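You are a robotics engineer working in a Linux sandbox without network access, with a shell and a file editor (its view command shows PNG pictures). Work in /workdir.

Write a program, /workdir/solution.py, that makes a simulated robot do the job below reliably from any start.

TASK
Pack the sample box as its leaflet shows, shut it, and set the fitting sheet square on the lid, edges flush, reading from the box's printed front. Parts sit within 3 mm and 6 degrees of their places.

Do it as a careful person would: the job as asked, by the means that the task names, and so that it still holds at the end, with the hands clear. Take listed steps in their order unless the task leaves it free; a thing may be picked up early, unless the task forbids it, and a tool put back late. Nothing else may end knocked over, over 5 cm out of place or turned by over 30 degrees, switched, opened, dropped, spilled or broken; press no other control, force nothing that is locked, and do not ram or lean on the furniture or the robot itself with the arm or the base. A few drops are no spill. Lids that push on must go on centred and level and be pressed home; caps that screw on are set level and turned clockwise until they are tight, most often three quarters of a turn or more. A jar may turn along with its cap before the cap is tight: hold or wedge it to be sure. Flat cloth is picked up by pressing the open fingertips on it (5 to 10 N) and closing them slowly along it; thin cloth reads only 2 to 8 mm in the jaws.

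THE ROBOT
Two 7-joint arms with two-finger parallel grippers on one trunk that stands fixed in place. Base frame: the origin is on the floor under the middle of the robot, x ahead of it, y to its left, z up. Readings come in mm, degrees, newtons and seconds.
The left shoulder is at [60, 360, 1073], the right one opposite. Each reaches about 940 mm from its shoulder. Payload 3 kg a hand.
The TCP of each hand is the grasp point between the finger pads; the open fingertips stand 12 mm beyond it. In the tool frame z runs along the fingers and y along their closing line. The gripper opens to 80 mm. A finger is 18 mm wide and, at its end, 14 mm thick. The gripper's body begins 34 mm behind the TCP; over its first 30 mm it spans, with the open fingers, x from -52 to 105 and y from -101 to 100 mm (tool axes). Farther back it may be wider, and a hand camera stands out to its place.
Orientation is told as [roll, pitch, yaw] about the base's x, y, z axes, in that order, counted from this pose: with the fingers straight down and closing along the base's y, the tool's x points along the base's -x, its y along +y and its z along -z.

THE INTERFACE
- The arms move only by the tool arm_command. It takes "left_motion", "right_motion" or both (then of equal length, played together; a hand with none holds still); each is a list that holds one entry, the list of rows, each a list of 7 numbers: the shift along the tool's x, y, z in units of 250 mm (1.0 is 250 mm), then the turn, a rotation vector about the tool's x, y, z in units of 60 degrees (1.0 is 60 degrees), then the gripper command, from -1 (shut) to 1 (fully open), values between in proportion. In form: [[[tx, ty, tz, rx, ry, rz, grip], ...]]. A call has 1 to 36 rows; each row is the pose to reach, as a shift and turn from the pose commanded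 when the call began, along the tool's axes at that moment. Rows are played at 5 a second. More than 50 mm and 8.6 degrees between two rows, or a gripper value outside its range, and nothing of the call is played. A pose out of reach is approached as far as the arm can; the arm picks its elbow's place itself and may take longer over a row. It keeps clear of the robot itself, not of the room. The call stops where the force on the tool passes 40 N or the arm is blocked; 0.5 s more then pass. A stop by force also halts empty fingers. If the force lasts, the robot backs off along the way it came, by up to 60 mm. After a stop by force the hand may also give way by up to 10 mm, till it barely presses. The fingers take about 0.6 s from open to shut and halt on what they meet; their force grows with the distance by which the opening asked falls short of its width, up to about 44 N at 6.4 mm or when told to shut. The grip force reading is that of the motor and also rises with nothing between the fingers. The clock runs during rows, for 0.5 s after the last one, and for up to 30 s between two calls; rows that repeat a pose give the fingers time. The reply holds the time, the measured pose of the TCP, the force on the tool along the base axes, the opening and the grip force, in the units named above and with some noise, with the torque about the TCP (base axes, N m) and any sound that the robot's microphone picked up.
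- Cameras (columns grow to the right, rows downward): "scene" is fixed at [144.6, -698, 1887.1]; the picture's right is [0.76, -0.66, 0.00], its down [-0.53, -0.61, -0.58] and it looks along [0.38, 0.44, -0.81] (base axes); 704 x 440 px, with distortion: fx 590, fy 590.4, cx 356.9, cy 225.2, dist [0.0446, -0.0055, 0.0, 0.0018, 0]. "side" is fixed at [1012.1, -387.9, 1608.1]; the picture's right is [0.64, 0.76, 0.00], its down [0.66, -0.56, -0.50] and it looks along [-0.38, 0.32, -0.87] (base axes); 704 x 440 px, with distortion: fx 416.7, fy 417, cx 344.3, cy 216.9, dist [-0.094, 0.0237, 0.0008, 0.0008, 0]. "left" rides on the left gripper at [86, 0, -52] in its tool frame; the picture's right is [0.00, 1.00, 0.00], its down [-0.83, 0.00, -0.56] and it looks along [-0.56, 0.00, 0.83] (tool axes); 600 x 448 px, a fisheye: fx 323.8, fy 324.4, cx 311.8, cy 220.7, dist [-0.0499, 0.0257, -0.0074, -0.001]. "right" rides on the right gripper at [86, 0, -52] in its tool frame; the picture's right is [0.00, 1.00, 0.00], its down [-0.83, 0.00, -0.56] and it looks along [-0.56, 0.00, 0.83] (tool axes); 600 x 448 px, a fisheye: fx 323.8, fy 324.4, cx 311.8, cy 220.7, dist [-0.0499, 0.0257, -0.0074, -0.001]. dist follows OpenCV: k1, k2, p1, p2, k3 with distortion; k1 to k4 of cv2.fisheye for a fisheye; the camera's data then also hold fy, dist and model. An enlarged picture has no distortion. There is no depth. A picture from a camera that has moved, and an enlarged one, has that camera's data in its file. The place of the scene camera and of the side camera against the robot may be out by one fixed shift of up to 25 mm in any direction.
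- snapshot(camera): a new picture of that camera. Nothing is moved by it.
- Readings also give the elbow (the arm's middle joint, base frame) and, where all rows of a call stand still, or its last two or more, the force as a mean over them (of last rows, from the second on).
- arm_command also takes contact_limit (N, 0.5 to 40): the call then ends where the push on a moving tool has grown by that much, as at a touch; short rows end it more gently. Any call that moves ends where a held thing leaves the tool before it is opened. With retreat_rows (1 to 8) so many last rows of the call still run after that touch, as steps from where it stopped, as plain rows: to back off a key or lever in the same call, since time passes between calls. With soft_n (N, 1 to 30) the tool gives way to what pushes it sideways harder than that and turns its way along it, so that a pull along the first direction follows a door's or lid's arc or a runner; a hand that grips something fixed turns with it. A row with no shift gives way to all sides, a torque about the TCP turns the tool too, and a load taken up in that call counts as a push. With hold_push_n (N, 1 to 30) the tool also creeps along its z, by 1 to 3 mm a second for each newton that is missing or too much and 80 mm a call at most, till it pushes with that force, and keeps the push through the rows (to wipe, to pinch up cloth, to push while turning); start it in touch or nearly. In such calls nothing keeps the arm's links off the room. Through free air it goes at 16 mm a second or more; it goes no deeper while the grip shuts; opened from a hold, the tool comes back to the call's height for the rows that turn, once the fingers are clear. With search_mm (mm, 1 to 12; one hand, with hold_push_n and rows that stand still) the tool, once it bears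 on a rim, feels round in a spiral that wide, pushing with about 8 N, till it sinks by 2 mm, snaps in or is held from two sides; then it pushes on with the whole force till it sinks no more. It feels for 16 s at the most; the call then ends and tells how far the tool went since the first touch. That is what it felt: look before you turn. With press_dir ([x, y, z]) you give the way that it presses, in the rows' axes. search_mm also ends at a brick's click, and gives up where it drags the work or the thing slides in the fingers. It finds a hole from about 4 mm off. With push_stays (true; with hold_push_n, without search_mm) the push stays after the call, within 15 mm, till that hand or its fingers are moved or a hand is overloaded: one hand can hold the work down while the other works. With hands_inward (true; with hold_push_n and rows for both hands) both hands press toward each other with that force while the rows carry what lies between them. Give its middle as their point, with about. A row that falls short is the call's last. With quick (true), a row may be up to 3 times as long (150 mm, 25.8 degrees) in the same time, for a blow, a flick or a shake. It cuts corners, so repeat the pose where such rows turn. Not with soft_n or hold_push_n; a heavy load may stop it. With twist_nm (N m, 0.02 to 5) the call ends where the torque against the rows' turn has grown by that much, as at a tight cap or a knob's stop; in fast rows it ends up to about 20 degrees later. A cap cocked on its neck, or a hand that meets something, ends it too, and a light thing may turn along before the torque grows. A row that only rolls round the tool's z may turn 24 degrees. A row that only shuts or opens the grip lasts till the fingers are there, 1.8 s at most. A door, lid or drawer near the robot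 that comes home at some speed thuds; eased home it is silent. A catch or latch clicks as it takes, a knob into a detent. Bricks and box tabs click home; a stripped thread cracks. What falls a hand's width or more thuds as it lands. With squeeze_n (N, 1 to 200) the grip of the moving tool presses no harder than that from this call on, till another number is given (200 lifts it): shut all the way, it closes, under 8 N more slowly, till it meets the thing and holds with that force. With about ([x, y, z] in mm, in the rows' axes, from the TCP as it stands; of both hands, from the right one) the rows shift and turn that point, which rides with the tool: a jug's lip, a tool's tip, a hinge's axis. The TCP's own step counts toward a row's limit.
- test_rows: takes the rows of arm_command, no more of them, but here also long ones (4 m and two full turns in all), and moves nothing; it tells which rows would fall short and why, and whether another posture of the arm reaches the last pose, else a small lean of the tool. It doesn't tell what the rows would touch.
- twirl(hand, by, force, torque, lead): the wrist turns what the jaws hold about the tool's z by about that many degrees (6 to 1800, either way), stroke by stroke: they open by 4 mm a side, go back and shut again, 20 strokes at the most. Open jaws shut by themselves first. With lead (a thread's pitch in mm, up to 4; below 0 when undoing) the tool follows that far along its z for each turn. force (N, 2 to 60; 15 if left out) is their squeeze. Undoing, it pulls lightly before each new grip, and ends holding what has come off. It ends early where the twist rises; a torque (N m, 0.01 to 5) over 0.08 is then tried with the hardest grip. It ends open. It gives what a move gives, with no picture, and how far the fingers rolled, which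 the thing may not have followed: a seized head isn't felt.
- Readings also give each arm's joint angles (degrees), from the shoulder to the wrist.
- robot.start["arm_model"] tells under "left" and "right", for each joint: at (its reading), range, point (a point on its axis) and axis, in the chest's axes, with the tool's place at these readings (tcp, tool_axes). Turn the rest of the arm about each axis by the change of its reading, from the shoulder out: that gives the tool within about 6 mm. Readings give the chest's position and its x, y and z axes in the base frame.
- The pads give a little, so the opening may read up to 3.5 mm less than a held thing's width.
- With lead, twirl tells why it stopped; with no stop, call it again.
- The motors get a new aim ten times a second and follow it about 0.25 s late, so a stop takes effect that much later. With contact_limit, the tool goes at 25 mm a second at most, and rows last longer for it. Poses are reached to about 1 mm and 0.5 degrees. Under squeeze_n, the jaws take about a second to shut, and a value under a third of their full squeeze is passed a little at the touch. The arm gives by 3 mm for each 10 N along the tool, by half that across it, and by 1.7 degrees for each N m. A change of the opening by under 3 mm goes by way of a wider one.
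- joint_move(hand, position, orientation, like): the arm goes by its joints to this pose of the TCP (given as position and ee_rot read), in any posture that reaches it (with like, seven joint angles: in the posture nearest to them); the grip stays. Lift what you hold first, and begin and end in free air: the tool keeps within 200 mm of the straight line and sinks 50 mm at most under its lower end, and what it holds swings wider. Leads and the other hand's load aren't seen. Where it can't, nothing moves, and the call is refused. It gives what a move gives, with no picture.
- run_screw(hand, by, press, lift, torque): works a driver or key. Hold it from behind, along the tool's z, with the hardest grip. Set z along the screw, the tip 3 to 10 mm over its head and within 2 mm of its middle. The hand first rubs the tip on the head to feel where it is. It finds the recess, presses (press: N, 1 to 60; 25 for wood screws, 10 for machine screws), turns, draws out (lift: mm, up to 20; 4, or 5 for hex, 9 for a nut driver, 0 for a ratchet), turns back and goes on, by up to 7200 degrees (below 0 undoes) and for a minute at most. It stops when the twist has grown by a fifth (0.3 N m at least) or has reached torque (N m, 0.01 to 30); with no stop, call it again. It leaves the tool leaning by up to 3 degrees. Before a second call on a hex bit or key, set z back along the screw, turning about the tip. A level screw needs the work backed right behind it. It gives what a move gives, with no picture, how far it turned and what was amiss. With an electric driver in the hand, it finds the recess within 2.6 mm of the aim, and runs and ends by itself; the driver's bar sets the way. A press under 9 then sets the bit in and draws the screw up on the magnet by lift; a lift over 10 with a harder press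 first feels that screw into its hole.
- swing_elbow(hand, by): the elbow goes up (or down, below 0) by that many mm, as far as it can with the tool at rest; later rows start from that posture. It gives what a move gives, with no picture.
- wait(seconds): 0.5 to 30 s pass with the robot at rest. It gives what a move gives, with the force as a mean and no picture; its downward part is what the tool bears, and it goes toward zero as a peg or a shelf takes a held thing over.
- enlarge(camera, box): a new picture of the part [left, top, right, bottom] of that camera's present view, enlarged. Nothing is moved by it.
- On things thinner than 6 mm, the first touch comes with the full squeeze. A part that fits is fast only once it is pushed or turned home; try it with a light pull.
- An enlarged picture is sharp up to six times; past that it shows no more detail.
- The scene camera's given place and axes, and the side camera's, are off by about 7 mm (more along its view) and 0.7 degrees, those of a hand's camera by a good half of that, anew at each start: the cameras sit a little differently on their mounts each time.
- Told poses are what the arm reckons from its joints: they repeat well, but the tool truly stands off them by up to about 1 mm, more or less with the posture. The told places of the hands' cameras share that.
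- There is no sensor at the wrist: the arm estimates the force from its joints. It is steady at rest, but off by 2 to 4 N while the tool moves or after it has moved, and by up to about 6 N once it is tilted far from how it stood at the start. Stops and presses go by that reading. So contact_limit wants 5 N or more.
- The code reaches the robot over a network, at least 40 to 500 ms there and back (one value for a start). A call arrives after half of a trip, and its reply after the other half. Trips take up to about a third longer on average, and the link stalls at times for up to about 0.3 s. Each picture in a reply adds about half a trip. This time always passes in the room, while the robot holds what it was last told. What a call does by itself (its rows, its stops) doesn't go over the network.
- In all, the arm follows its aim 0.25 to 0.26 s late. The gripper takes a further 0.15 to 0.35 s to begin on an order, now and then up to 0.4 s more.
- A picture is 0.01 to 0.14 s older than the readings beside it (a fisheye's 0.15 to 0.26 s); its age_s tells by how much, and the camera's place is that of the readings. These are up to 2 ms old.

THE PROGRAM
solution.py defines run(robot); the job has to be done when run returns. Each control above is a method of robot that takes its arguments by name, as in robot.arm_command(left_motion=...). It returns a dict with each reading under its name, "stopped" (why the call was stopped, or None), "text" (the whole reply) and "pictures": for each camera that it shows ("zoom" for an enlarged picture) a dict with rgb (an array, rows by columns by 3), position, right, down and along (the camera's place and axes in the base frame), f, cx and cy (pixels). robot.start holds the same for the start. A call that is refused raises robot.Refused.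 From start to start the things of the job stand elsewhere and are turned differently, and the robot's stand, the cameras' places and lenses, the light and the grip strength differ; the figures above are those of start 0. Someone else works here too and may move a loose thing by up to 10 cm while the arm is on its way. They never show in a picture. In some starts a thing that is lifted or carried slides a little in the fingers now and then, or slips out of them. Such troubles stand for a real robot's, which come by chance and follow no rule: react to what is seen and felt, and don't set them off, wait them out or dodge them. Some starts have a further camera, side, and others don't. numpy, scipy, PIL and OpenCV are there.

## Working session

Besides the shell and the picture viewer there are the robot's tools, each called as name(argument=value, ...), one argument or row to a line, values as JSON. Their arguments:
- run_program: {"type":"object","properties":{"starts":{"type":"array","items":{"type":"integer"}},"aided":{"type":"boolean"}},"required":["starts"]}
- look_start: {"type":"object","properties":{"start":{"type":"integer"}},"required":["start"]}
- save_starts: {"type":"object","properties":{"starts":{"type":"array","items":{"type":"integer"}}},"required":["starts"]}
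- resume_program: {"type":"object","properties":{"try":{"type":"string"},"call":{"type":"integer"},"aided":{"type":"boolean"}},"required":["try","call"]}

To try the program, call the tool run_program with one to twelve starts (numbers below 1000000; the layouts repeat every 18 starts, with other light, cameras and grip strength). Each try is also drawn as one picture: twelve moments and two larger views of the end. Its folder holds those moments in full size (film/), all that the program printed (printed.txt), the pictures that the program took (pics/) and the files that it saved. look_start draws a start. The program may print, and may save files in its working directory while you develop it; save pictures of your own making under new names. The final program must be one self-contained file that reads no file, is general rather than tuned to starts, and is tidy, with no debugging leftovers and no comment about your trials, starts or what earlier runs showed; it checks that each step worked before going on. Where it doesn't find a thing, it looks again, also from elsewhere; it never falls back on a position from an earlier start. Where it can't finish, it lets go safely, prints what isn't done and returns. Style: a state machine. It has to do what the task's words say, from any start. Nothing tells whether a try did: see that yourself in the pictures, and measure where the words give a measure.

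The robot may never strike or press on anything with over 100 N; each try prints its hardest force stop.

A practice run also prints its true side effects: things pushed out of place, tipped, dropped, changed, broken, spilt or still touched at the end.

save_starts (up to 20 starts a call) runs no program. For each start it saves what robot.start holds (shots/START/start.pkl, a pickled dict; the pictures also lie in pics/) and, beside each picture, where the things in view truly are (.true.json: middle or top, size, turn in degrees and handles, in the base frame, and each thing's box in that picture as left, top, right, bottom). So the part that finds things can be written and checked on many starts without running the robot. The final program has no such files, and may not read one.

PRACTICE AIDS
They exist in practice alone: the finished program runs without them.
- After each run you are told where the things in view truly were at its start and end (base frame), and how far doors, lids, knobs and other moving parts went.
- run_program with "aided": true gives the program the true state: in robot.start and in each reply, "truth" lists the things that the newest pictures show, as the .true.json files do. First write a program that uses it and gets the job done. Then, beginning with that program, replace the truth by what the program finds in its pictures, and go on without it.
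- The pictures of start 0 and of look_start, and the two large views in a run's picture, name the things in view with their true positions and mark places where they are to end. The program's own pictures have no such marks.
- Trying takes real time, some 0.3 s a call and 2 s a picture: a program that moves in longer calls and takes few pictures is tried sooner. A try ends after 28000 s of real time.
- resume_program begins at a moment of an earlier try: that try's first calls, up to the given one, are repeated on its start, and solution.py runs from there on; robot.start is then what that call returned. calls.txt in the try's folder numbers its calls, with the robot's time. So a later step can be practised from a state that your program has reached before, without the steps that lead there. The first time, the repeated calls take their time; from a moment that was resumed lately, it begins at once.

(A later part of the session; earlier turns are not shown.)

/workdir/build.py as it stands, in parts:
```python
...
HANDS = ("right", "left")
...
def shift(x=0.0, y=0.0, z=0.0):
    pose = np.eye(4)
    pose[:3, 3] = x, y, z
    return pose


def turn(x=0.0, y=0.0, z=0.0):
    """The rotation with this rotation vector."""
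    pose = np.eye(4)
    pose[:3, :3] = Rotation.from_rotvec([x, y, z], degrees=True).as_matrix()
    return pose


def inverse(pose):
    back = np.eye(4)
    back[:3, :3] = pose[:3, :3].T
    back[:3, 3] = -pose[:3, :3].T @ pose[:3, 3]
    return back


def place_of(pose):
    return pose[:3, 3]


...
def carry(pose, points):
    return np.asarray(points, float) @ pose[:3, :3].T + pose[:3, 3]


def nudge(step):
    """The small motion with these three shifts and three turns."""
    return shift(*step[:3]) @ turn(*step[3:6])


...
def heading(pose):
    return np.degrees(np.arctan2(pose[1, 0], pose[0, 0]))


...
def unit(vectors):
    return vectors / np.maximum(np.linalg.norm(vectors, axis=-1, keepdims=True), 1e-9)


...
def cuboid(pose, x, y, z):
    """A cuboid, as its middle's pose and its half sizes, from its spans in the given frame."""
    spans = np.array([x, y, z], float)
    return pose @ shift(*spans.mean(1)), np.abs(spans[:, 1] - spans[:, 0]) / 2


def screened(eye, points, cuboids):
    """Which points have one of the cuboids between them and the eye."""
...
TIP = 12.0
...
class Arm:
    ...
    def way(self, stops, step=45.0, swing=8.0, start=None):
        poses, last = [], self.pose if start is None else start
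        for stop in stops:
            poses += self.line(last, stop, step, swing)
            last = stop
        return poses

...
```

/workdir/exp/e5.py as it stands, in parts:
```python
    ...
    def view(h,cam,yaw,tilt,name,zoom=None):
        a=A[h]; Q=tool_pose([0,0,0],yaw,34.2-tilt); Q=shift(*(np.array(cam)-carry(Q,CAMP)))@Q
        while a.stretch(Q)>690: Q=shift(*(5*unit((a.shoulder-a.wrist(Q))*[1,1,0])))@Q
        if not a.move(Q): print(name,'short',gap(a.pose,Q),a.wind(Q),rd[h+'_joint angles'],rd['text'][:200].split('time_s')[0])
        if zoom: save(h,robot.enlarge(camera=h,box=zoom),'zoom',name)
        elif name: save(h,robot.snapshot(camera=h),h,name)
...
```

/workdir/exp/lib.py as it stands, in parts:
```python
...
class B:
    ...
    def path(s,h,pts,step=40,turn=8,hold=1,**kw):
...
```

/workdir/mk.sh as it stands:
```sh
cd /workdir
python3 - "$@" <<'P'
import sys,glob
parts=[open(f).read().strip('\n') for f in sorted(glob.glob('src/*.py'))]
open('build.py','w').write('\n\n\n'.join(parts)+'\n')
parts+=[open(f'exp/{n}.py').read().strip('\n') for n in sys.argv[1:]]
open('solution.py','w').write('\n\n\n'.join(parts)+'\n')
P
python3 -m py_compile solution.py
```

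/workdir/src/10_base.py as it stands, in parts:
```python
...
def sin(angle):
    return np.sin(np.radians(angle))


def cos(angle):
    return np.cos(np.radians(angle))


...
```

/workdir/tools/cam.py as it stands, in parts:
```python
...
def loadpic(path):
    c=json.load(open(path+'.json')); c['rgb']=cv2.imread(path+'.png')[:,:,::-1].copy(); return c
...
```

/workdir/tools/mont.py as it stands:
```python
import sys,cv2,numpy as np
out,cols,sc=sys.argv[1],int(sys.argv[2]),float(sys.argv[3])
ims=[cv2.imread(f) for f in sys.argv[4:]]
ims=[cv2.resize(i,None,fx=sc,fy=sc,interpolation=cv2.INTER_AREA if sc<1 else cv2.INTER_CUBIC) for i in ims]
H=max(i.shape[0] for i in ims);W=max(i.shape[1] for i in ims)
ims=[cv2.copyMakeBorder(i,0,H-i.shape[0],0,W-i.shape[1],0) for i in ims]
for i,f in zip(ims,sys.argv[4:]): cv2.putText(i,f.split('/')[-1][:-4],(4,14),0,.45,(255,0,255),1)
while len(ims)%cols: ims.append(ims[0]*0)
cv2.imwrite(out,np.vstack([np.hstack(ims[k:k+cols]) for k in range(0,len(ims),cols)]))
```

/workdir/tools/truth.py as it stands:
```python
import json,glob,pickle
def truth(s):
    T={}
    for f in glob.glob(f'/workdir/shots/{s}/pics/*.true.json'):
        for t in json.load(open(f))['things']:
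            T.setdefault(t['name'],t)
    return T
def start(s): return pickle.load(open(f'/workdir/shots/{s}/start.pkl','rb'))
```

View /tmp/a.png

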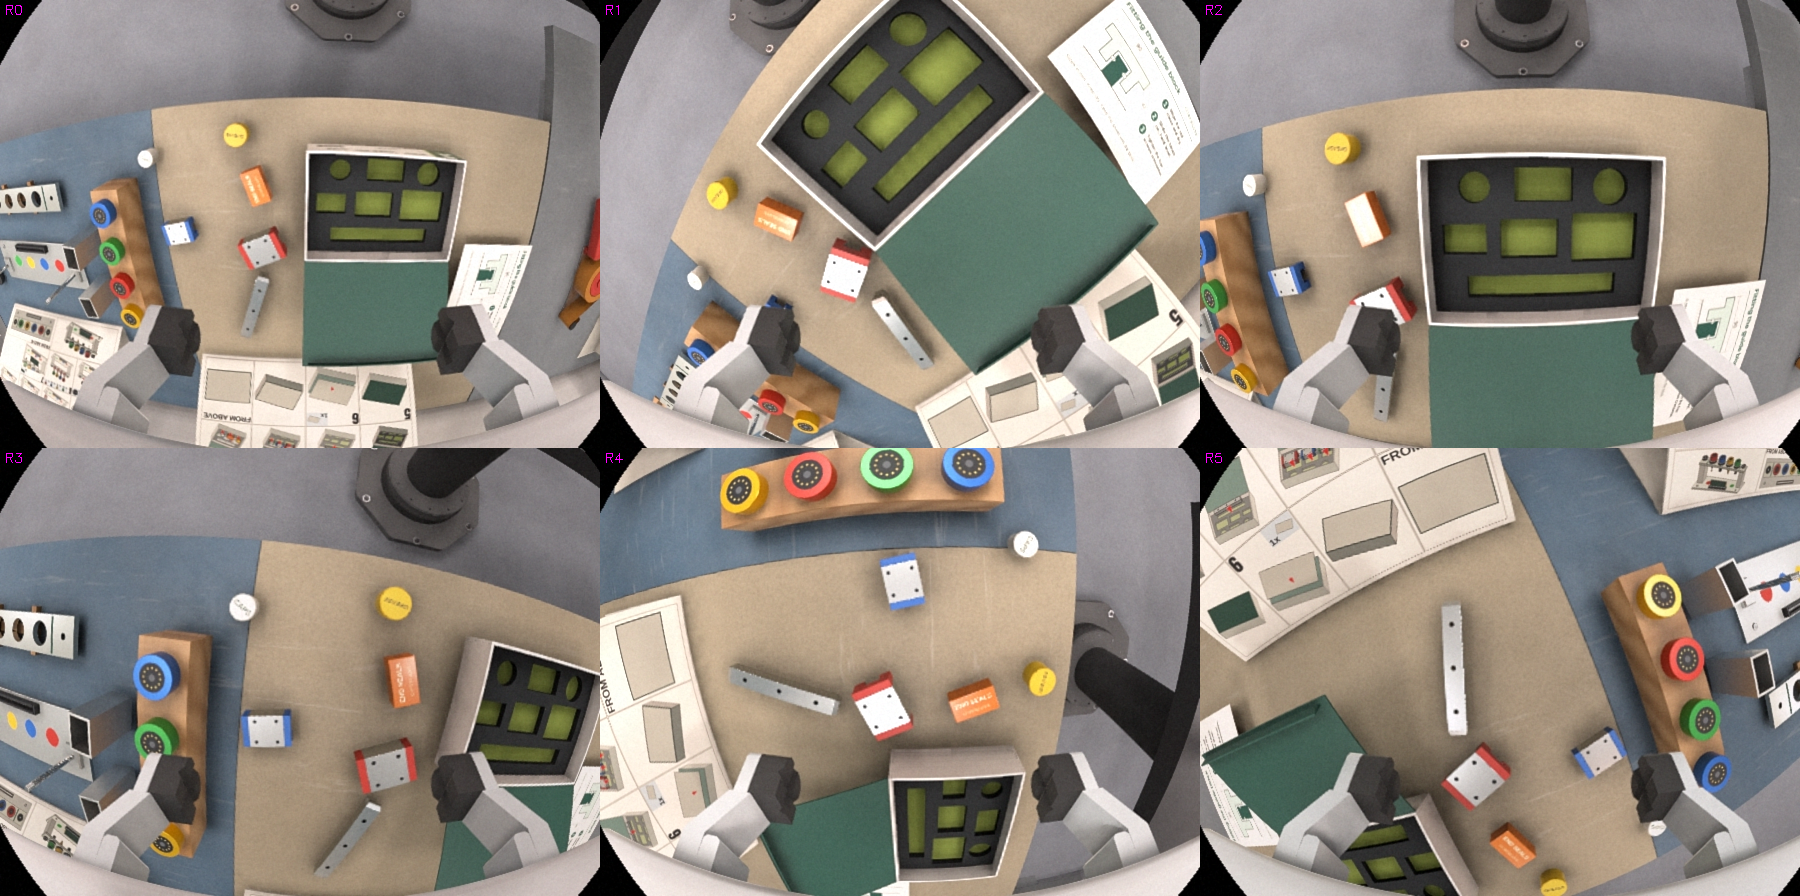

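```bash
cd /workdir; rm -f /tmp/a.png; python3 tools/mont.py /tmp/a.png 4 0.8 runs/009_start3/{R6,L0,L1,L2,L3,Z0,Z1,Z3}.png; python3 - <<'P'
import sys; sys.path.insert(0,'tools')
from truth import *
import numpy as np
names=['sample rail','small show block','medium show block','large show block','white cap pot','orange seal pack','yellow grease pot']
for s in range(18):
    T=truth(s); b=T['white sample box']; yaw=b['yaw']+90; a=np.radians(yaw); R=np.array([[np.cos(a),-np.sin(a)],[np.sin(a),np.cos(a)]])
    o=f"{s:2d} box({b['centre'][0]:.0f},{b['centre'][1]:.0f},{yaw:.0f})"
    for n in names:
        if n in T:
            p=R.T@(np.array(T[n]['centre'][:2])-b['centre'][:2]); o+=f" {n.split()[0][:3] if n!='sample rail' else 'rail'}({p[0]:.0f},{p[1]:.0f},{(T[n]['yaw']-yaw+90)%180-90:.0f})"
        else: o+=f" {n[:3]}?"
    if 'fitting sheet' in T:
        p=R.T@(np.array(T['fitting sheet']['centre'][:2])-b['centre'][:2]); o+=f" sh({p[0]:.0f},{p[1]:.0f},{T['fitting sheet']['yaw']-yaw:.0f})"
    print(o)
P
```

```text
 0 box(624,-48,-2) rail(219,-270,11) sma(-128,-329,-59) med(153,-110,9) lar(107,-196,-80) whi(107,-291,19) ora(-48,-233,79) yel(40,-156,82) sh(-49,200,3)
 1 box(684,89,-10) rail(187,-226,5) sma(28,-224,71) med(-91,-328,-29) lar(112,-155,-73) whi(210,-274,-21) ora(-29,-203,-81) yel(-121,-168,40) sh(-19,243,21)
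 2 box(643,-8,-8) rail(184,-183,-40) sma(72,-299,77) med(-35,-248,83) lar(57,-222,-82) whi(-156,-153,11) ora(-56,-177,78) yel(-160,9,-42) sh(30,254,-18)
 3 box(579,-33,-2) rail(200,-191,-17) sma(186,50,-89) med(60,-305,-78) lar(82,-171,-66) whi(-60,-346,57) ora(-16,-178,21) yel(-90,-203,82) sh(164,214,-1)
 4 box(585,-50,-3) rail(231,-79,72) sma(237,-243,-25) med(-84,-172,-43) lar(131,-157,-59) whi(85,-250,5) ora(-11,-214,85) yel(83,-309,42) sh(64,217,8)
 5 box(594,-115,3) rail(144,-157,76) sma(238,-60,87) med(52,-193,-22) lar(-86,-284,88) whi(-92,-209,40) ora(-17,-180,-77) yel(230,-298,-23) sh(35,221,-8)
 6 box(621,-54,-1) rail(214,-273,-43) sma(64,-263,68) med(157,-42,33) lar(19,-165,56) whi(-129,-287,73) ora(-136,-86,66) yel(-134,-163,29) sh(-25,208,2)
 7 box(576,-79,2) rail(257,-271,41) sma(147,-199,87) med(-88,-256,-35) lar(180,-63,-50) whi(-16,-296,38) ora(-58,-166,19) yel(64,-214,21) sh(158,233,-8)
 8 box(621,-32,7) rail(142,-261,-87) sma(-21,-175,80) med(-148,-296,-3) lar(72,-190,-74) whi(-20,-296,73) ora(-79,-219,89) yel(-144,-146,21) sh(65,218,-2)
 9 box(566,49,-8) rail(263,-241,-49) sma(215,-66,-25) med(-28,-290,31) lar(55,-277,59) whi(-57,-161,-73) ora(99,-151,-56) yel(163,-307,-58) sh(79,255,25)
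10 box(596,-53,11) rail(142,-291,78) sma(-55,-291,-66) med(220,-284,73) lar(52,-232,27) whi(87,-327,29) ora(-51,-206,68) yel(-167,-235,-67) sh(65,235,-28)
11 box(680,-100,0) rail(207,-226,-74) sma(-43,-321,-40) med(-91,-247,-38) lar(164,-88,-7) whi(-78,-182,-22) ora(17,-160,-13) yel(67,-236,55) sh(70,228,-17)
12 box(631,101,-1) rail(165,-294,9) sma(-156,-247,-62) med(30,-287,21) lar(-155,-141,30) whi(-118,-59,8) ora(-58,-203,-37) yel(15,-187,-88) sh(72,248,9)
13 box(607,49,0) rail(274,-314,42) sma(1,-187,-72) med(-19,-277,-15) lar(-123,-213,-8) whi(168,-241,61) ora(-119,-53,-60) yel(148,-74,-23) sh(98,239,10)
14 box(584,-34,2) rail(190,-221,88) sma(139,-218,-45) med(-29,-267,42) lar(226,-66,-73) whi(-69,-197,63) ora(58,-210,25) yel(135,-129,28) sh(34,225,-16)
15 box(619,59,5) rail(221,-198,-53) sma(-38,-254,10) med(78,-306,51) lar(113,-196,-29) whi(153,-306,63) ora(14,-174,72) yel(195,-21,-12) sh(114,204,-7)
16 box(628,15,-6) rail(184,-103,48) sma(30,-179,62) med(-95,-258,-88) lar(-132,-143,-66) whi(213,-258,33) ora(-44,-219,81) yel(56,-312,23) sh(27,239,-5)
17 box(611,85,2) rail(173,-85,18) sma(2,-221,37) med(100,-203,-34) lar(-127,-67,80) whi(-124,-276,-65) ora(-53,-169,89) yel(-127,-173,87) sh(113,226,2)
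```

View /tmp/a.png

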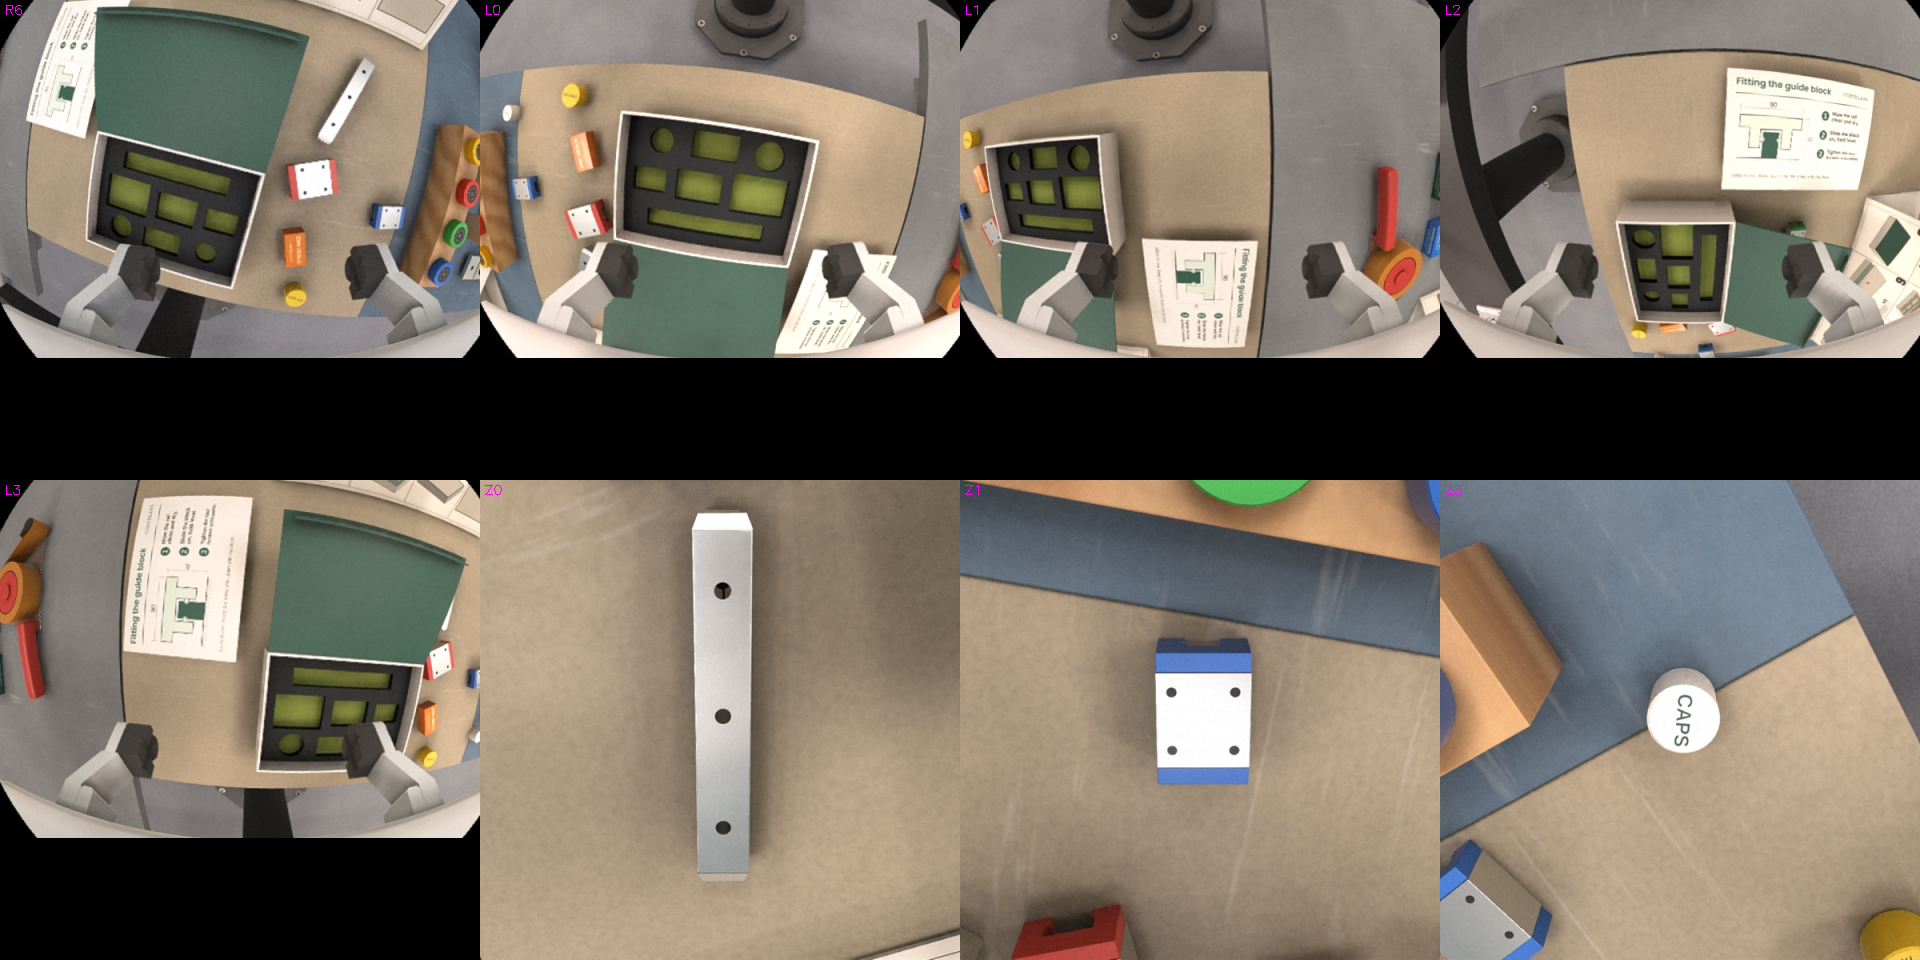

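```bash
cd /workdir; cat runs/009_start3/R1.json; echo; cat runs/009_start3/Z1.json; echo; ls runs/003_start0 | head -50; rm -f /tmp/a.png; python3 tools/mont.py /tmp/a.png 3 1 runs/003_start0/hand{A,B,C,D,E,F}.png
```

```text
{"position": [580.0, -12.3, 1059.6], "right": [0.7298, 0.6836, -0.0045], "down": [0.635, -0.6753, 0.3752], "along": [0.2534, -0.2768, -0.9269], "f": 323.8, "cx": 311.8, "cy": 220.7, "fy": 324.4, "dist": [-0.0499, 0.0257, -0.0074, -0.001], "model": "fisheye", "age_s": 0.177, "tool": [[-0.6663434794711716, 0.7305829622036885, -0.14911372406299922, 629.8], [0.7145658975138588, 0.6828047775029642, 0.15222750713764255, -65.6], [0.2130303862749766, -0.005115775289391611, -0.9770321813362766, 991.4], [0.0, 0.0, 0.0, 1.0]], "width": 80.0}
{"position": [643.8, -429.4, 995.2], "right": [-0.9849, -0.1729, 0.0015], "down": [-0.1621, 0.9264, 0.34], "along": [-0.0602, 0.3346, -0.9404], "f": 899.5, "cx": 299.2, "cy": 302.0, "age_s": 0.179, "tool": [[0.1682678158893905, -0.9848811118186598, 0.04117205021194327, 631.4], [-0.9542942050802805, -0.17322336809478994, -0.24354924532030986, -359.5], [0.24699901272274294, 0.001691250643026096, -0.969014255511885, 924.5], [0.0, 0.0, 0.0, 1.0]], "width": 80.0}
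box0.json
box0.png
box1.json
box1.png
box2.json
box2.png
box3.json
box3.png
box4.json
box4.png
box5.json
box5.png
calls.txt
film
film.png
fing0.json
fing0.png
fing20.json
fing20.png
fit.json
handA.json
handA.png
handB.json
handB.png
handC.json
handC.png
handD.json
handD.png
handE.json
handE.png
handF.json
handF.png
large_show.json
large_show.png
pics
printed.txt
sample_rail.json
sample_rail.png
small_show.json
small_show.png
solution.py
yellow_grease.json
yellow_grease.png
```

View /tmp/a.png

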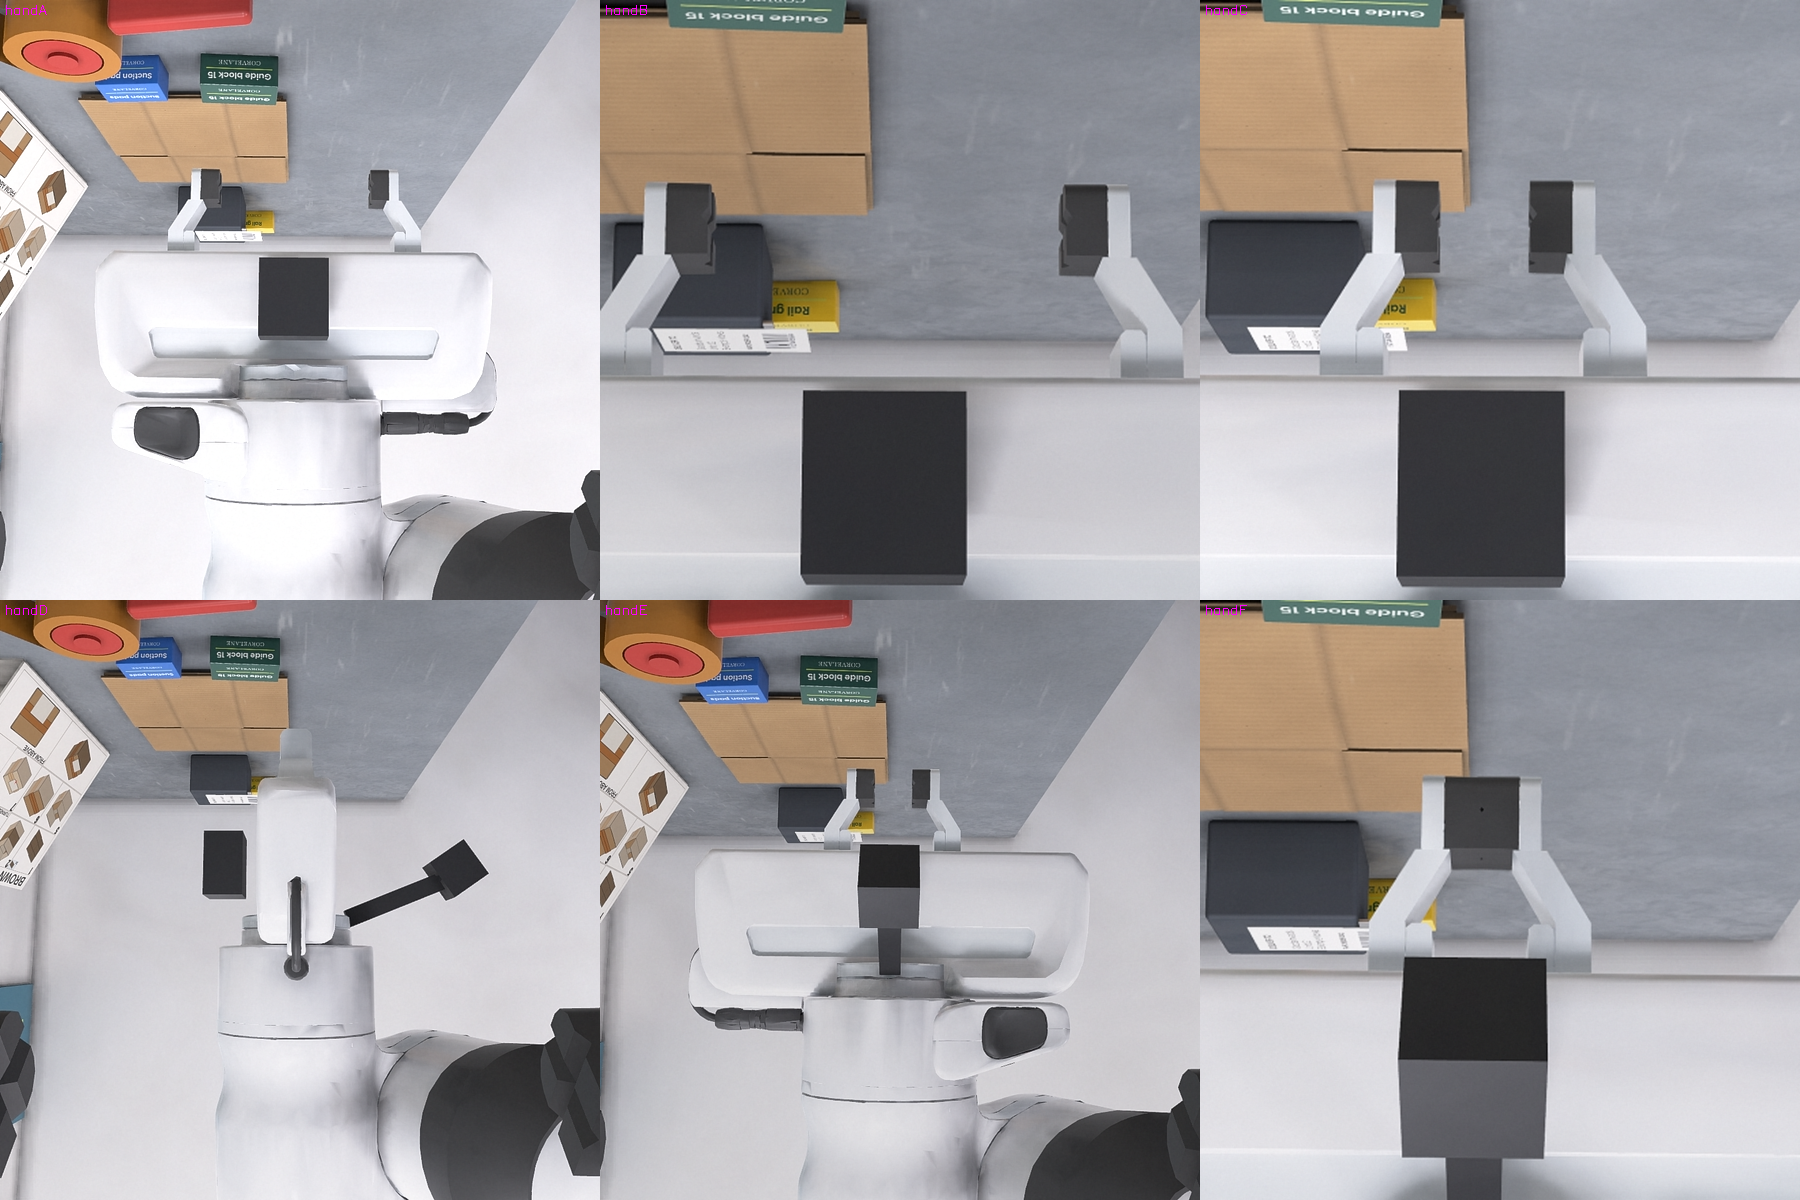

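```bash
cd /workdir; cat > src/20_things.py <<'E'
# ---------------------------------------------------------------- the things

TABLE = 730.0
BOX_DEPTH, BOX_WIDTH, BOX_HEIGHT, WALL = 152.0, 214.0, 58.0, 3.0
FOAM_TOP, POCKET_FLOOR, POCKET_PLAY = 34.0, 25.0, 1.0
LID_THICKNESS, LID_LIP = 2.5, 20.0
LID_OPEN, LID_RAISED, LID_AJAR = 150.0, 73.0, 22.0
SHEET_LENGTH, SHEET_WIDTH, SHEET_THICKNESS = 210.0, 148.0, 1.0
REST_LENGTH, REST_WIDTH, REST_HEIGHT = 145.0, 85.0, 35.0

ANY, DARKER, LIGHTER = np.zeros(3), -unit(np.ones(3)), unit(np.ones(3))
LESS_OLIVE = unit(np.array([-0.7, -1.0, 0.2]))


def edge(points, along, across, tint=ANY):
    """Edge samples: a point, the edge's way, the way across it and how the colour changes that way."""
    return np.stack(np.broadcast_arrays(points, along, across, tint), 1).astype(float)


def stroke(start, end, across, tint=ANY, spacing=3.0):
    start, end = np.array(start, float), np.array(end, float)
    length = np.linalg.norm(end - start)
    count = int(np.clip(length / spacing, 3, 24))
    inset = min(2.5, length / 5) / length
    return edge(start + np.outer(np.linspace(inset, 1 - inset, count), end - start), unit(end - start), across, tint)


def rectangle(x, y, z, half_x, half_y, tint=ANY, spacing=3.0):
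    corners = np.array([[1, -1, 0], [1, 1, 0], [-1, 1, 0], [-1, -1, 0]])
    points = corners * [half_x, half_y, 0] + [x, y, z]
    return np.concatenate([stroke(points[i - 1], points[i], (corners[i - 1] + corners[i]) / 2, tint, spacing)
                           for i in range(4)])


def circle(x, y, z, radius, count, tint=ANY):
    angles = np.arange(count) * 360.0 / count
    out = np.stack([cos(angles), sin(angles), 0 * angles], 1)
    return edge(out * radius + [x, y, z], np.cross([0, 0, 1], out), out, tint)


def facing(edges, eye):
    """How far the upright face under each sample is turned to the eye, as a cosine."""
    return (unit(eye - edges[:, 0]) * edges[:, 2]).sum(1)


def cuboid_edges(half, eye):
    """The outline and the creases of a cuboid; a crease beside a face seen edge-on is left out."""
    found = []
    for along in range(3):
        for signs in ((1, 1), (1, -1), (-1, 1), (-1, -1)):
            normals = np.delete(np.eye(3), along, 0) * np.array(signs)[:, None]
            middle, reach = normals.sum(0) * half, np.eye(3)[along] * half
            low, high = sorted(normals @ unit(eye - middle))
            if low < 0 < high or low > 0.1:
                found.append(stroke(middle - reach, middle + reach, normals.sum(0)))
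    return found


def cylinder_edges(half, eye):
    radius, height = half[0], half[2] * np.sign(eye[2])
    near, far = circle(0, 0, height, radius, 40), circle(0, 0, -height, radius, 40)
    found = [near[np.abs(facing(near, eye) - 0.04) > 0.06], far[facing(far, eye) > 0.1]]
    aside = unit(np.cross([0, 0, 1], eye))
    if np.hypot(eye[0], eye[1]) > 5 * radius:
        ahead = unit(eye * [1, 1, 0])
        lead = radius / np.hypot(eye[0], eye[1])
        for side in (1, -1):
            foot = radius * (ahead * lead + side * aside * np.sqrt(1 - lead ** 2))
            found.append(stroke(foot - [0, 0, height], foot + [0, 0, height], side * aside))
    return found


@dataclass(frozen=True)
class Part:
    """A part to pack. Its frame lies in its middle, with x along it and z up."""
    name: str
    shape: str
    colour: str
    size: tuple
    pocket: tuple
    cap: float = 0.0
    holes: tuple = ()
    bore: float = 0.0

    @property
    def half(self):
        return np.array(self.size) / 2

    @property
    def round(self):
        return self.shape == "pot"

    def seat(self, above=0.0):
        """Its place in the box's frame."""
        return shift(*self.pocket, POCKET_FLOOR + self.half[2] + above) @ turn(z=90)

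    def outline(self, eye):
        x, y, z = self.half
        found = (cylinder_edges if self.round else cuboid_edges)(self.half, eye)
        if eye[2] > z:
            found += [circle(*hole, z, self.bore / 2, 8, LIGHTER) for hole in self.holes]
            found += [stroke((end, -y, z), (end, y, z), (end, 0, 0)) for end in (self.cap - x, x - self.cap) if self.cap]
        return np.concatenate(found)


def four_holes(x, y):
    return (x, y), (x, -y), (-x, y), (-x, -y)


PARTS = (
    Part("rail", "rail", "steel", (140, 20, 20), (46, 0), holes=((-44, 0), (0, 0), (44, 0)), bore=6),
    Part("small block", "block", "green", (38, 26, 20), (0, -72), 6, four_holes(7.6, 8.3), 3.5),
    Part("medium block", "block", "blue", (50, 34, 23), (0, -13), 6, four_holes(10, 11), 3.5),
    Part("large block", "block", "red", (62, 44, 26), (0, 58), 6, four_holes(12.4, 14), 3.5),
    Part("white pot", "pot", "white", (26, 26, 26), (-47, -62)),
    Part("orange pack", "pack", "orange", (50, 28, 24), (-49, 0)),
    Part("yellow pot", "pot", "yellow", (32, 32, 28), (-47, 62)),
)


def lid_frame(angle):
    """The lid's frame in the box's: x runs from the hinge to the free edge, z out of the inner face."""
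    return shift(BOX_DEPTH / 2, 0, BOX_HEIGHT) @ turn(y=angle - 180)


def lid_cuboids(box, angle):
    lid, across = box @ lid_frame(angle), (-BOX_WIDTH / 2, BOX_WIDTH / 2)
    return [cuboid(lid, (0, BOX_DEPTH), across, (-LID_THICKNESS, 0)),
            cuboid(lid, (BOX_DEPTH - 7, BOX_DEPTH - 3), np.multiply(across, 0.95), (0, LID_LIP))]


def box_cuboids(box, shrink=0.0):
    """The four walls and the foam."""
    x, y, up = BOX_DEPTH / 2 - shrink, BOX_WIDTH / 2 - shrink, (0, BOX_HEIGHT - shrink)
    wall = WALL - 2 * shrink
    return [cuboid(box, (-x, x), (-y, y), (0, FOAM_TOP - shrink))] + [
        solid for side in (1, -1) for solid in (cuboid(box, (side * x, side * (x - wall)), (-y, y), up),
                                                cuboid(box, (-x, x), (side * y, side * (y - wall)), up))]


def box_outline(eye, empty):
    """The clear edges of the open box, given the parts whose pockets are empty."""
    x, y, found = BOX_DEPTH / 2, BOX_WIDTH / 2, []
    for part in empty:
        along, across, _ = part.half + POCKET_PLAY
        top, floor = (circle(*part.pocket, z, across, 24, LESS_OLIVE) if part.round else
                      rectangle(*part.pocket, z, across, along, LESS_OLIVE, 4.5) for z in (FOAM_TOP, POCKET_FLOOR))
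        found += [top[facing(top, eye) > 0.02], floor[facing(floor, eye) < -0.02]]
    foam = rectangle(0, 0, FOAM_TOP, x - WALL, y - WALL, LIGHTER)
    inner = rectangle(0, 0, BOX_HEIGHT, x - WALL, y - WALL, LIGHTER)
    outer = rectangle(0, 0, BOX_HEIGHT, x, y, DARKER)
    return np.concatenate(found + [foam[facing(foam, eye) < -0.05], inner[facing(inner, eye) > 0.03],
                                   outer[facing(outer, eye) < -0.03]])


def finger_cuboids(tool, opening):
    steps = ((9, 0, 14, -8, TIP), (10, 5, 20, -15, -5), (11, 10, 27, -38, -15))
    return [cuboid(tool, (-x, x), (side * (opening / 2 + inner), side * (opening / 2 + outer)), (back, front))
            for x, inner, outer, back, front in steps for side in (1, -1)]


def palm_cuboids(tool):
    """The gripper's body and the block on its back."""
    return [cuboid(tool, (-22, 22), (-101, 101), (-110, -34)), cuboid(tool, (-52, -22), (-18, 18), (-74, -37))]
E
cat > src/30_vision.py <<'E'
# ---------------------------------------------------------------- pictures

def camera_pose(picture):
    pose = shift(*picture["position"])
    axes = np.array([picture["right"], picture["down"], picture["along"]], float).T
    pose[:3, :3] = Rotation.from_matrix(axes).as_matrix()
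    return pose


class View:
    """One picture from a hand's camera, with the camera's place and the hand that was in the way."""

    def __init__(self, picture, hand, tool, opening):
        self.hand, self.tool, self.opening = hand, tool, opening
        self.told = self.pose = camera_pose(picture)
        self.focus = np.array([picture["f"], picture.get("fy", picture["f"])])
        self.centre = np.array([picture["cx"], picture["cy"]])
        self.bend = picture["dist"] if picture.get("model") == "fisheye" else None
        self.rgb = cv2.GaussianBlur(np.asarray(picture["rgb"], np.float32), (0, 0), 0.6)
        self.blinds = [(pose, half + 2.0) for pose, half in finger_cuboids(tool, opening) + palm_cuboids(tool)]

    @property
    def eye(self):
        return place_of(self.pose)

    def lens(self, points):
        """The pixels of points given in the camera's frame."""
        aside = np.maximum(np.hypot(points[..., 0], points[..., 1]), 1e-9)
        angle = np.arctan2(aside, points[..., 2])
        if self.bend is None:
            radius = np.tan(np.minimum(angle, 1.4))
        else:
            angle = np.minimum(angle, 1.3)
            radius = angle * np.polyval([*self.bend[::-1], 1.0], angle ** 2)
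        return points[..., :2] * (radius / aside)[..., None] * self.focus + self.centre

    def pixels(self, points):
        return self.lens(carry(inverse(self.pose), points))

    def framed(self, pixels, border=3):
        inside = ((pixels >= border) & (pixels < np.array(self.rgb.shape[1::-1]) - 1 - border)).all(-1)
        return inside & (np.linalg.norm((pixels - self.centre) / self.focus, axis=-1) < 0.97)

    def sees(self, points, cuboids=()):
        return self.framed(self.pixels(points)) & ~screened(self.eye, points, self.blinds + list(cuboids))

    def sample(self, pixels, image=None):
        """Reads the picture, or a map of it, at a two-dimensional array of pixels."""
        return cv2.remap(self.rgb if image is None else image, pixels.astype(np.float32), None,
                         cv2.INTER_LINEAR, borderMode=cv2.BORDER_REPLICATE)


# ---------------------------------------------------------------- fitting outlines

@dataclass
class Fit:
    step: np.ndarray
    cover: np.ndarray
    matched: int = 0
    share: float = 0.0


def crossings(view, pixels, normals, tints, radius):
    """Where edges cross the normal through each pixel, and how clear they are, from 0 to 1."""
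    steps = np.arange(-radius - 1, radius + 1.1, 0.5)
    line = pixels[:, None] + steps[:, None] * normals[:, None]
    aside = (normals[:, ::-1] * [1, -1])[:, None]
    profile = sum(view.sample(line + way * aside) for way in (-1.0, 0.0, 1.0)) / 3
    change = profile[:, 2:] - profile[:, :-2]
    rise = np.where(tints.any(1)[:, None], (change * tints[:, None]).sum(-1), np.linalg.norm(change, axis=-1))
    before, here, after = rise[:, :-2], rise[:, 1:-1], rise[:, 2:]
    peaks = np.where((here > before) & (here >= after), np.maximum(here - 3.0, 0), 0)
    places = steps[2:-2] + 0.25 * (before - after) / np.minimum(before - 2 * here + after, -1e-6)
    best = np.argsort(-peaks, axis=1)[:, :6]
    peaks, places = np.take_along_axis(peaks, best, 1), np.take_along_axis(places, best, 1)
    return np.where(peaks > 0, places, 0), peaks / (peaks + 5.0)


def observe(view, outline, relative, step, cover, cuboids):
    """How the outline's samples move with the step, and the edges that lie within their doubt."""
    seen = relative(view, step)
    edges = outline(place_of(inverse(seen)))
    edges = edges[view.sees(carry(view.pose @ seen, edges[:, 0]), cuboids)]
    if not len(edges):
        return np.zeros((0, len(step))), np.zeros((0, 6)), np.zeros((0, 6))
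    pixels, along, across = (view.lens(carry(seen, edges[:, 0] + 0.1 * way)) for way in (0, edges[:, 1], edges[:, 2]))
    normals = unit((along - pixels)[:, ::-1] * [1, -1])
    normals *= np.where(((across - pixels) * normals).sum(1) < 0, -1, 1)[:, None]
    slopes = np.stack([((view.lens(carry(relative(view, step + 0.01 * axis), edges[:, 0])) - pixels) * normals).sum(1)
                       for axis in np.eye(len(step))], 1) / 0.01
    doubt = np.sqrt(((slopes @ cover) * slopes).sum(1))
    radius = np.ceil(np.clip(3 * np.percentile(doubt, 80), 3, 60))
    return (slopes, *crossings(view, pixels, normals, edges[:, 3], radius))


def agreement(moves, places, clear, blur):
    return (clear * np.exp(-0.5 * ((moves[..., None] - places) / blur) ** 2)).max(-1)


def pull_in(change, slopes, places, clear, back, precision, blur):
    """Draws the outline onto the edges near it while the reach of each edge shrinks."""
    for width in np.geomspace(blur, 0.6, 8):
        pull = clear * np.exp(-0.5 * (((slopes @ change)[:, None] - places) / width) ** 2)
        pull /= (pull.sum(1, keepdims=True) + 0.25) * max(width, 1.2) ** 2
        firmness = precision + slopes.T @ (slopes * pull.sum(1)[:, None])
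        change = np.linalg.solve(firmness, slopes.T @ (pull * places).sum(1) + precision @ back)
    return change, firmness


def align(views, outline, relative, cover, cuboids=()):
    """Finds the step, within the doubt of this covariance, that lays an outline on the pictures' edges.

    relative(view, step) is the thing's pose in the camera's frame, outline(eye) its edges.
    """
    precision = np.linalg.inv(cover)
    fit = Fit(np.zeros(len(cover)), cover)
    for narrowing in (1.0, 0.2, 0.0):
        doubt = cover * narrowing ** 2
        slopes, places, clear = (np.concatenate(column) for column in zip(
            *(observe(view, outline, relative, fit.step, doubt, cuboids) for view in views)))
        if len(slopes) < 12:
            return Fit(np.zeros(len(cover)), cover)
        draws = np.random.default_rng(0).standard_normal((1 + int(2500 * narrowing), len(cover)))
        draws = 1.2 * narrowing * draws @ np.linalg.cholesky(cover).T
        draws[0] = 0
        few = slice(None, None, len(slopes) // 150 + 1)
        moves = draws @ slopes[few].T
        blur = max(1.0, moves.std() / 4)
        votes = agreement(moves, places[few], clear[few], blur).sum(1)
        trials = [pull_in(draws[i], slopes, places, clear, -fit.step, precision, blur) for i in np.argsort(-votes)[:6]]
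        change, firmness = max(trials, key=lambda trial: agreement(slopes @ trial[0], places, clear, 0.8).sum()
                               - 0.5 * (fit.step + trial[0]) @ precision @ (fit.step + trial[0]))
        hits = agreement(slopes @ change, places, clear, 0.8) > 0.25
        fit = Fit(fit.step + change, np.linalg.inv(firmness), hits.sum(), hits.mean())
    return fit


def spread(*doubts):
    return np.diag(np.square(np.concatenate([np.ravel(doubt) for doubt in doubts])))
E
cat > tools/ds.py <<'E'
import sys; sys.path[:0]=['/workdir','/workdir/tools']
import json,glob,time,cv2,numpy as np
from build import *
from cam import loadpic
NAMES=dict(zip(['sample rail','small show block','medium show block','large show block','white cap pot','orange seal pack','yellow grease pot'],PARTS))
TN={p:n for n,p in NAMES.items()}
SETS=sorted(glob.glob('/workdir/runs/009_start*'),key=lambda d:int(d.split('start')[1]))
def loadview(path,hand=None):
    p=loadpic(path); n=path.split('/')[-1]
    return View(p,hand or p.get('hand') or ('left' if n[0]=='L' else 'right'),np.array(p['tool']),p['width'])
def T(d): return json.load(open(d+'/T.json'))
def truepose(t,part=None):
    return shift(*t['centre'][:2],TABLE+part.half[2])@turn(z=t['yaw'])
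def truebox(T):
    t=T['white sample box']; return shift(*t['centre'][:2],TABLE)@turn(z=t['yaw']+90)
def draw(view,items,scale=2,img=None,cuboids=()):
    im=cv2.resize(view.rgb[:,:,::-1].clip(0,255).astype(np.uint8),None,fx=scale,fy=scale,interpolation=cv2.INTER_CUBIC) if img is None else img
    for pose,outline,col in items:
        e=outline(carry(inverse(pose),view.eye)); P=carry(pose,e[:,0]); P=P[view.sees(P,cuboids)]
        for u in (view.pixels(P)+.5)*scale-.5: cv2.circle(im,(int(u[0]*16),int(u[1]*16)),16,col,-1,cv2.LINE_AA,4)
    return im
E
sh mk.sh; cat > /tmp/t1.py <<'E'
import sys; sys.path.insert(0,'/workdir/tools')
from ds import *
import pickle
out={}
for d in SETS:
    Tt=T(d); B=truebox(Tt); rng=np.random.default_rng(1)
    s=np.r_[np.zeros(12),B[:2,3]+rng.normal(0,4,2),TABLE,heading(B)+rng.normal(0,2)]
    C=spread([3.5]*3,[.5]*3,[3.5]*3,[.5]*3,[5,5,.5,2.5]); t0=time.time(); log=''
    for n in ['R0','R1','R2','R3','R4','R5','R6','L0','L1','L2','L3']:
        v=loadview(f'{d}/{n}'); k=6*HANDS.index(v.hand)
        bp=lambda s: shift(*s[12:15])@turn(z=s[15])
        cam=lambda s,j: v.told@nudge(s[k:k+6])@nudge(j)
        v.pose=cam(s,np.zeros(6))
        from scipy.linalg import block_diag
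        f=align([v],lambda eye:box_outline(eye,PARTS),lambda v,st:inverse(cam(s+st[:16],st[16:]))@bp(s+st[:16]),block_diag(C,spread([.4]*3,[.06]*3)),box_cuboids(bp(s),.7)[1:]+lid_cuboids(bp(s),150))
        s=s+f.step[:16]; C=f.cover[:16,:16]; log+=f' {f.matched}/{f.share:.2f}/{np.linalg.norm(f.step[16:19]):.1f}'
    print(d[-7:],log,f'{time.time()-t0:.1f}s'); print('   ',s[:12].round(2),(s[12:]-[*B[:3,3],heading(B)]).round(2))
    out[d]=s
print(np.sqrt(np.diag(C)).round(2)); pickle.dump(out,open('/tmp/cal.pkl','wb'))
E
python3 /tmp/t1.py
```

```text
_start1  306/0.91/0.0 373/0.98/0.1 338/0.97/0.3 300/0.94/0.2 333/0.92/0.2 58/0.79/0.3 337/0.97/0.5 326/0.97/0.1 290/0.93/0.2 246/0.95/0.3 284/0.96/0.3 0.7s
    [ 4.26  0.7  -0.71 -0.09  0.33 -0.11  2.62 -2.11 -3.12 -0.17  0.28  0.06] [ 0.62  0.81  0.07 -0.22]
_start2  336/0.92/0.0 283/0.95/0.0 349/0.93/0.2 285/0.89/0.1 312/0.90/0.2 50/0.77/0.1 369/0.94/0.3 365/0.96/0.1 320/0.91/0.2 286/0.92/0.3 310/0.95/0.1 0.7s
    [-1.36 -1.19  1.68  0.13  0.42 -0.01  2.46 -2.66  8.02 -0.26 -0.08 -0.1 ] [0.66 0.08 0.22 0.43]
_start3  345/0.98/0.0 348/0.98/0.1 377/0.97/0.1 263/0.93/0.0 292/0.90/0.1 59/0.83/0.1 370/0.96/0.1 366/0.97/0.0 324/0.93/0.1 306/0.94/0.2 286/0.97/0.2 0.7s
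    [-1.18  2.59  1.56 -0.14  0.16  0.15  0.98  3.22  2.46 -0.05 -0.33  0.22] [-0.14 -0.93 -0.05  0.34]
_start4  290/0.98/0.0 321/0.98/0.1 364/0.98/0.1 247/0.89/0.1 279/0.91/0.2 27/0.75/0.1 355/0.92/0.2 320/0.97/0.1 324/0.93/0.4 328/0.92/0.1 287/0.96/0.2 0.7s
    [-3.91  0.61 -4.11 -0.02  0.03 -0.15 -1.4   2.35 -7.37 -0.43 -0.09  0.25] [-0.59  0.37 -0.21  0.47]
_start6  323/0.98/0.0 332/0.97/0.2 353/0.98/0.3 234/0.87/0.2 303/0.92/0.1 21/0.70/0.1 342/0.97/0.3 321/0.97/0.1 351/0.93/0.2 347/0.91/0.1 276/0.96/0.5 0.7s
    [-6.39  3.55 -0.34 -0.03  0.21 -0.18 -2.5  -0.42 -3.78 -0.15 -0.24  0.5 ] [ 0.18  0.89 -0.11  0.38]
_start7  352/0.99/0.0 325/0.99/0.2 364/0.97/0.2 273/0.93/0.1 250/0.91/0.1 25/0.86/0.1 347/0.97/0.2 334/0.95/0.1 286/0.91/0.3 305/0.94/0.2 260/0.95/0.4 0.7s
    [-0.51  2.8  -3.79 -0.47  0.04 -0.29  3.11  1.09  4.31 -0.36  0.21  0.28] [-0.34 -0.1  -0.09  0.14]
start10  354/0.99/0.0 342/0.97/0.3 355/0.98/0.2 257/0.92/0.3 292/0.92/0.1 37/0.82/0.1 359/0.95/0.3 303/0.97/0.0 328/0.93/0.1 326/0.96/0.5 290/0.96/0.2 0.7s
    [ 0.9   4.    0.42 -0.02  0.11 -0.14  0.83  0.34 -2.09 -0.4   0.27 -0.02] [-0.29  1.33 -0.19 -0.12]
start13  293/0.92/0.0 312/0.97/0.1 364/0.97/0.2 271/0.92/0.2 271/0.89/0.3 47/0.80/0.2 350/0.90/0.5 317/0.95/0.1 296/0.92/0.2 290/0.94/0.2 263/0.96/0.3 0.7s
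    [ 0.88 -1.44 -4.72 -0.17 -0.35  0.3  -1.2   3.84 -1.14 -0.19 -0.25  0.36] [ 0.58  0.43 -0.05 -0.21]
start16  371/0.94/0.1 398/0.98/0.0 339/0.95/0.1 297/0.92/0.1 336/0.90/0.3 91/0.86/0.2 346/0.94/0.3 339/0.97/0.1 316/0.92/0.1 362/0.96/0.2 285/0.96/0.1 0.7s
    [ 2.86 -1.9   3.66 -0.13  0.03 -0.    5.17  0.29 -3.21 -0.04 -0.19  0.25] [-0.4  -0.11 -0.07  0.17]
start17  368/0.95/0.0 290/0.97/0.1 337/0.95/0.1 256/0.92/0.2 310/0.91/0.1 59/0.84/0.2 360/0.91/0.2 368/0.97/0.1 336/0.93/0.1 356/0.96/0.2 302/0.96/0.2 0.7s
    [ 0.15 -1.15 -1.2  -0.35 -0.33 -0.07  1.24 -1.21  6.59 -0.35  0.14  0.2 ] [ 0.45 -0.28  0.   -0.5 ]
[0.49 0.51 0.53 0.08 0.07 0.07 0.51 0.59 0.59 0.1  0.08 0.08 0.2  0.2
 0.47 0.07]
```

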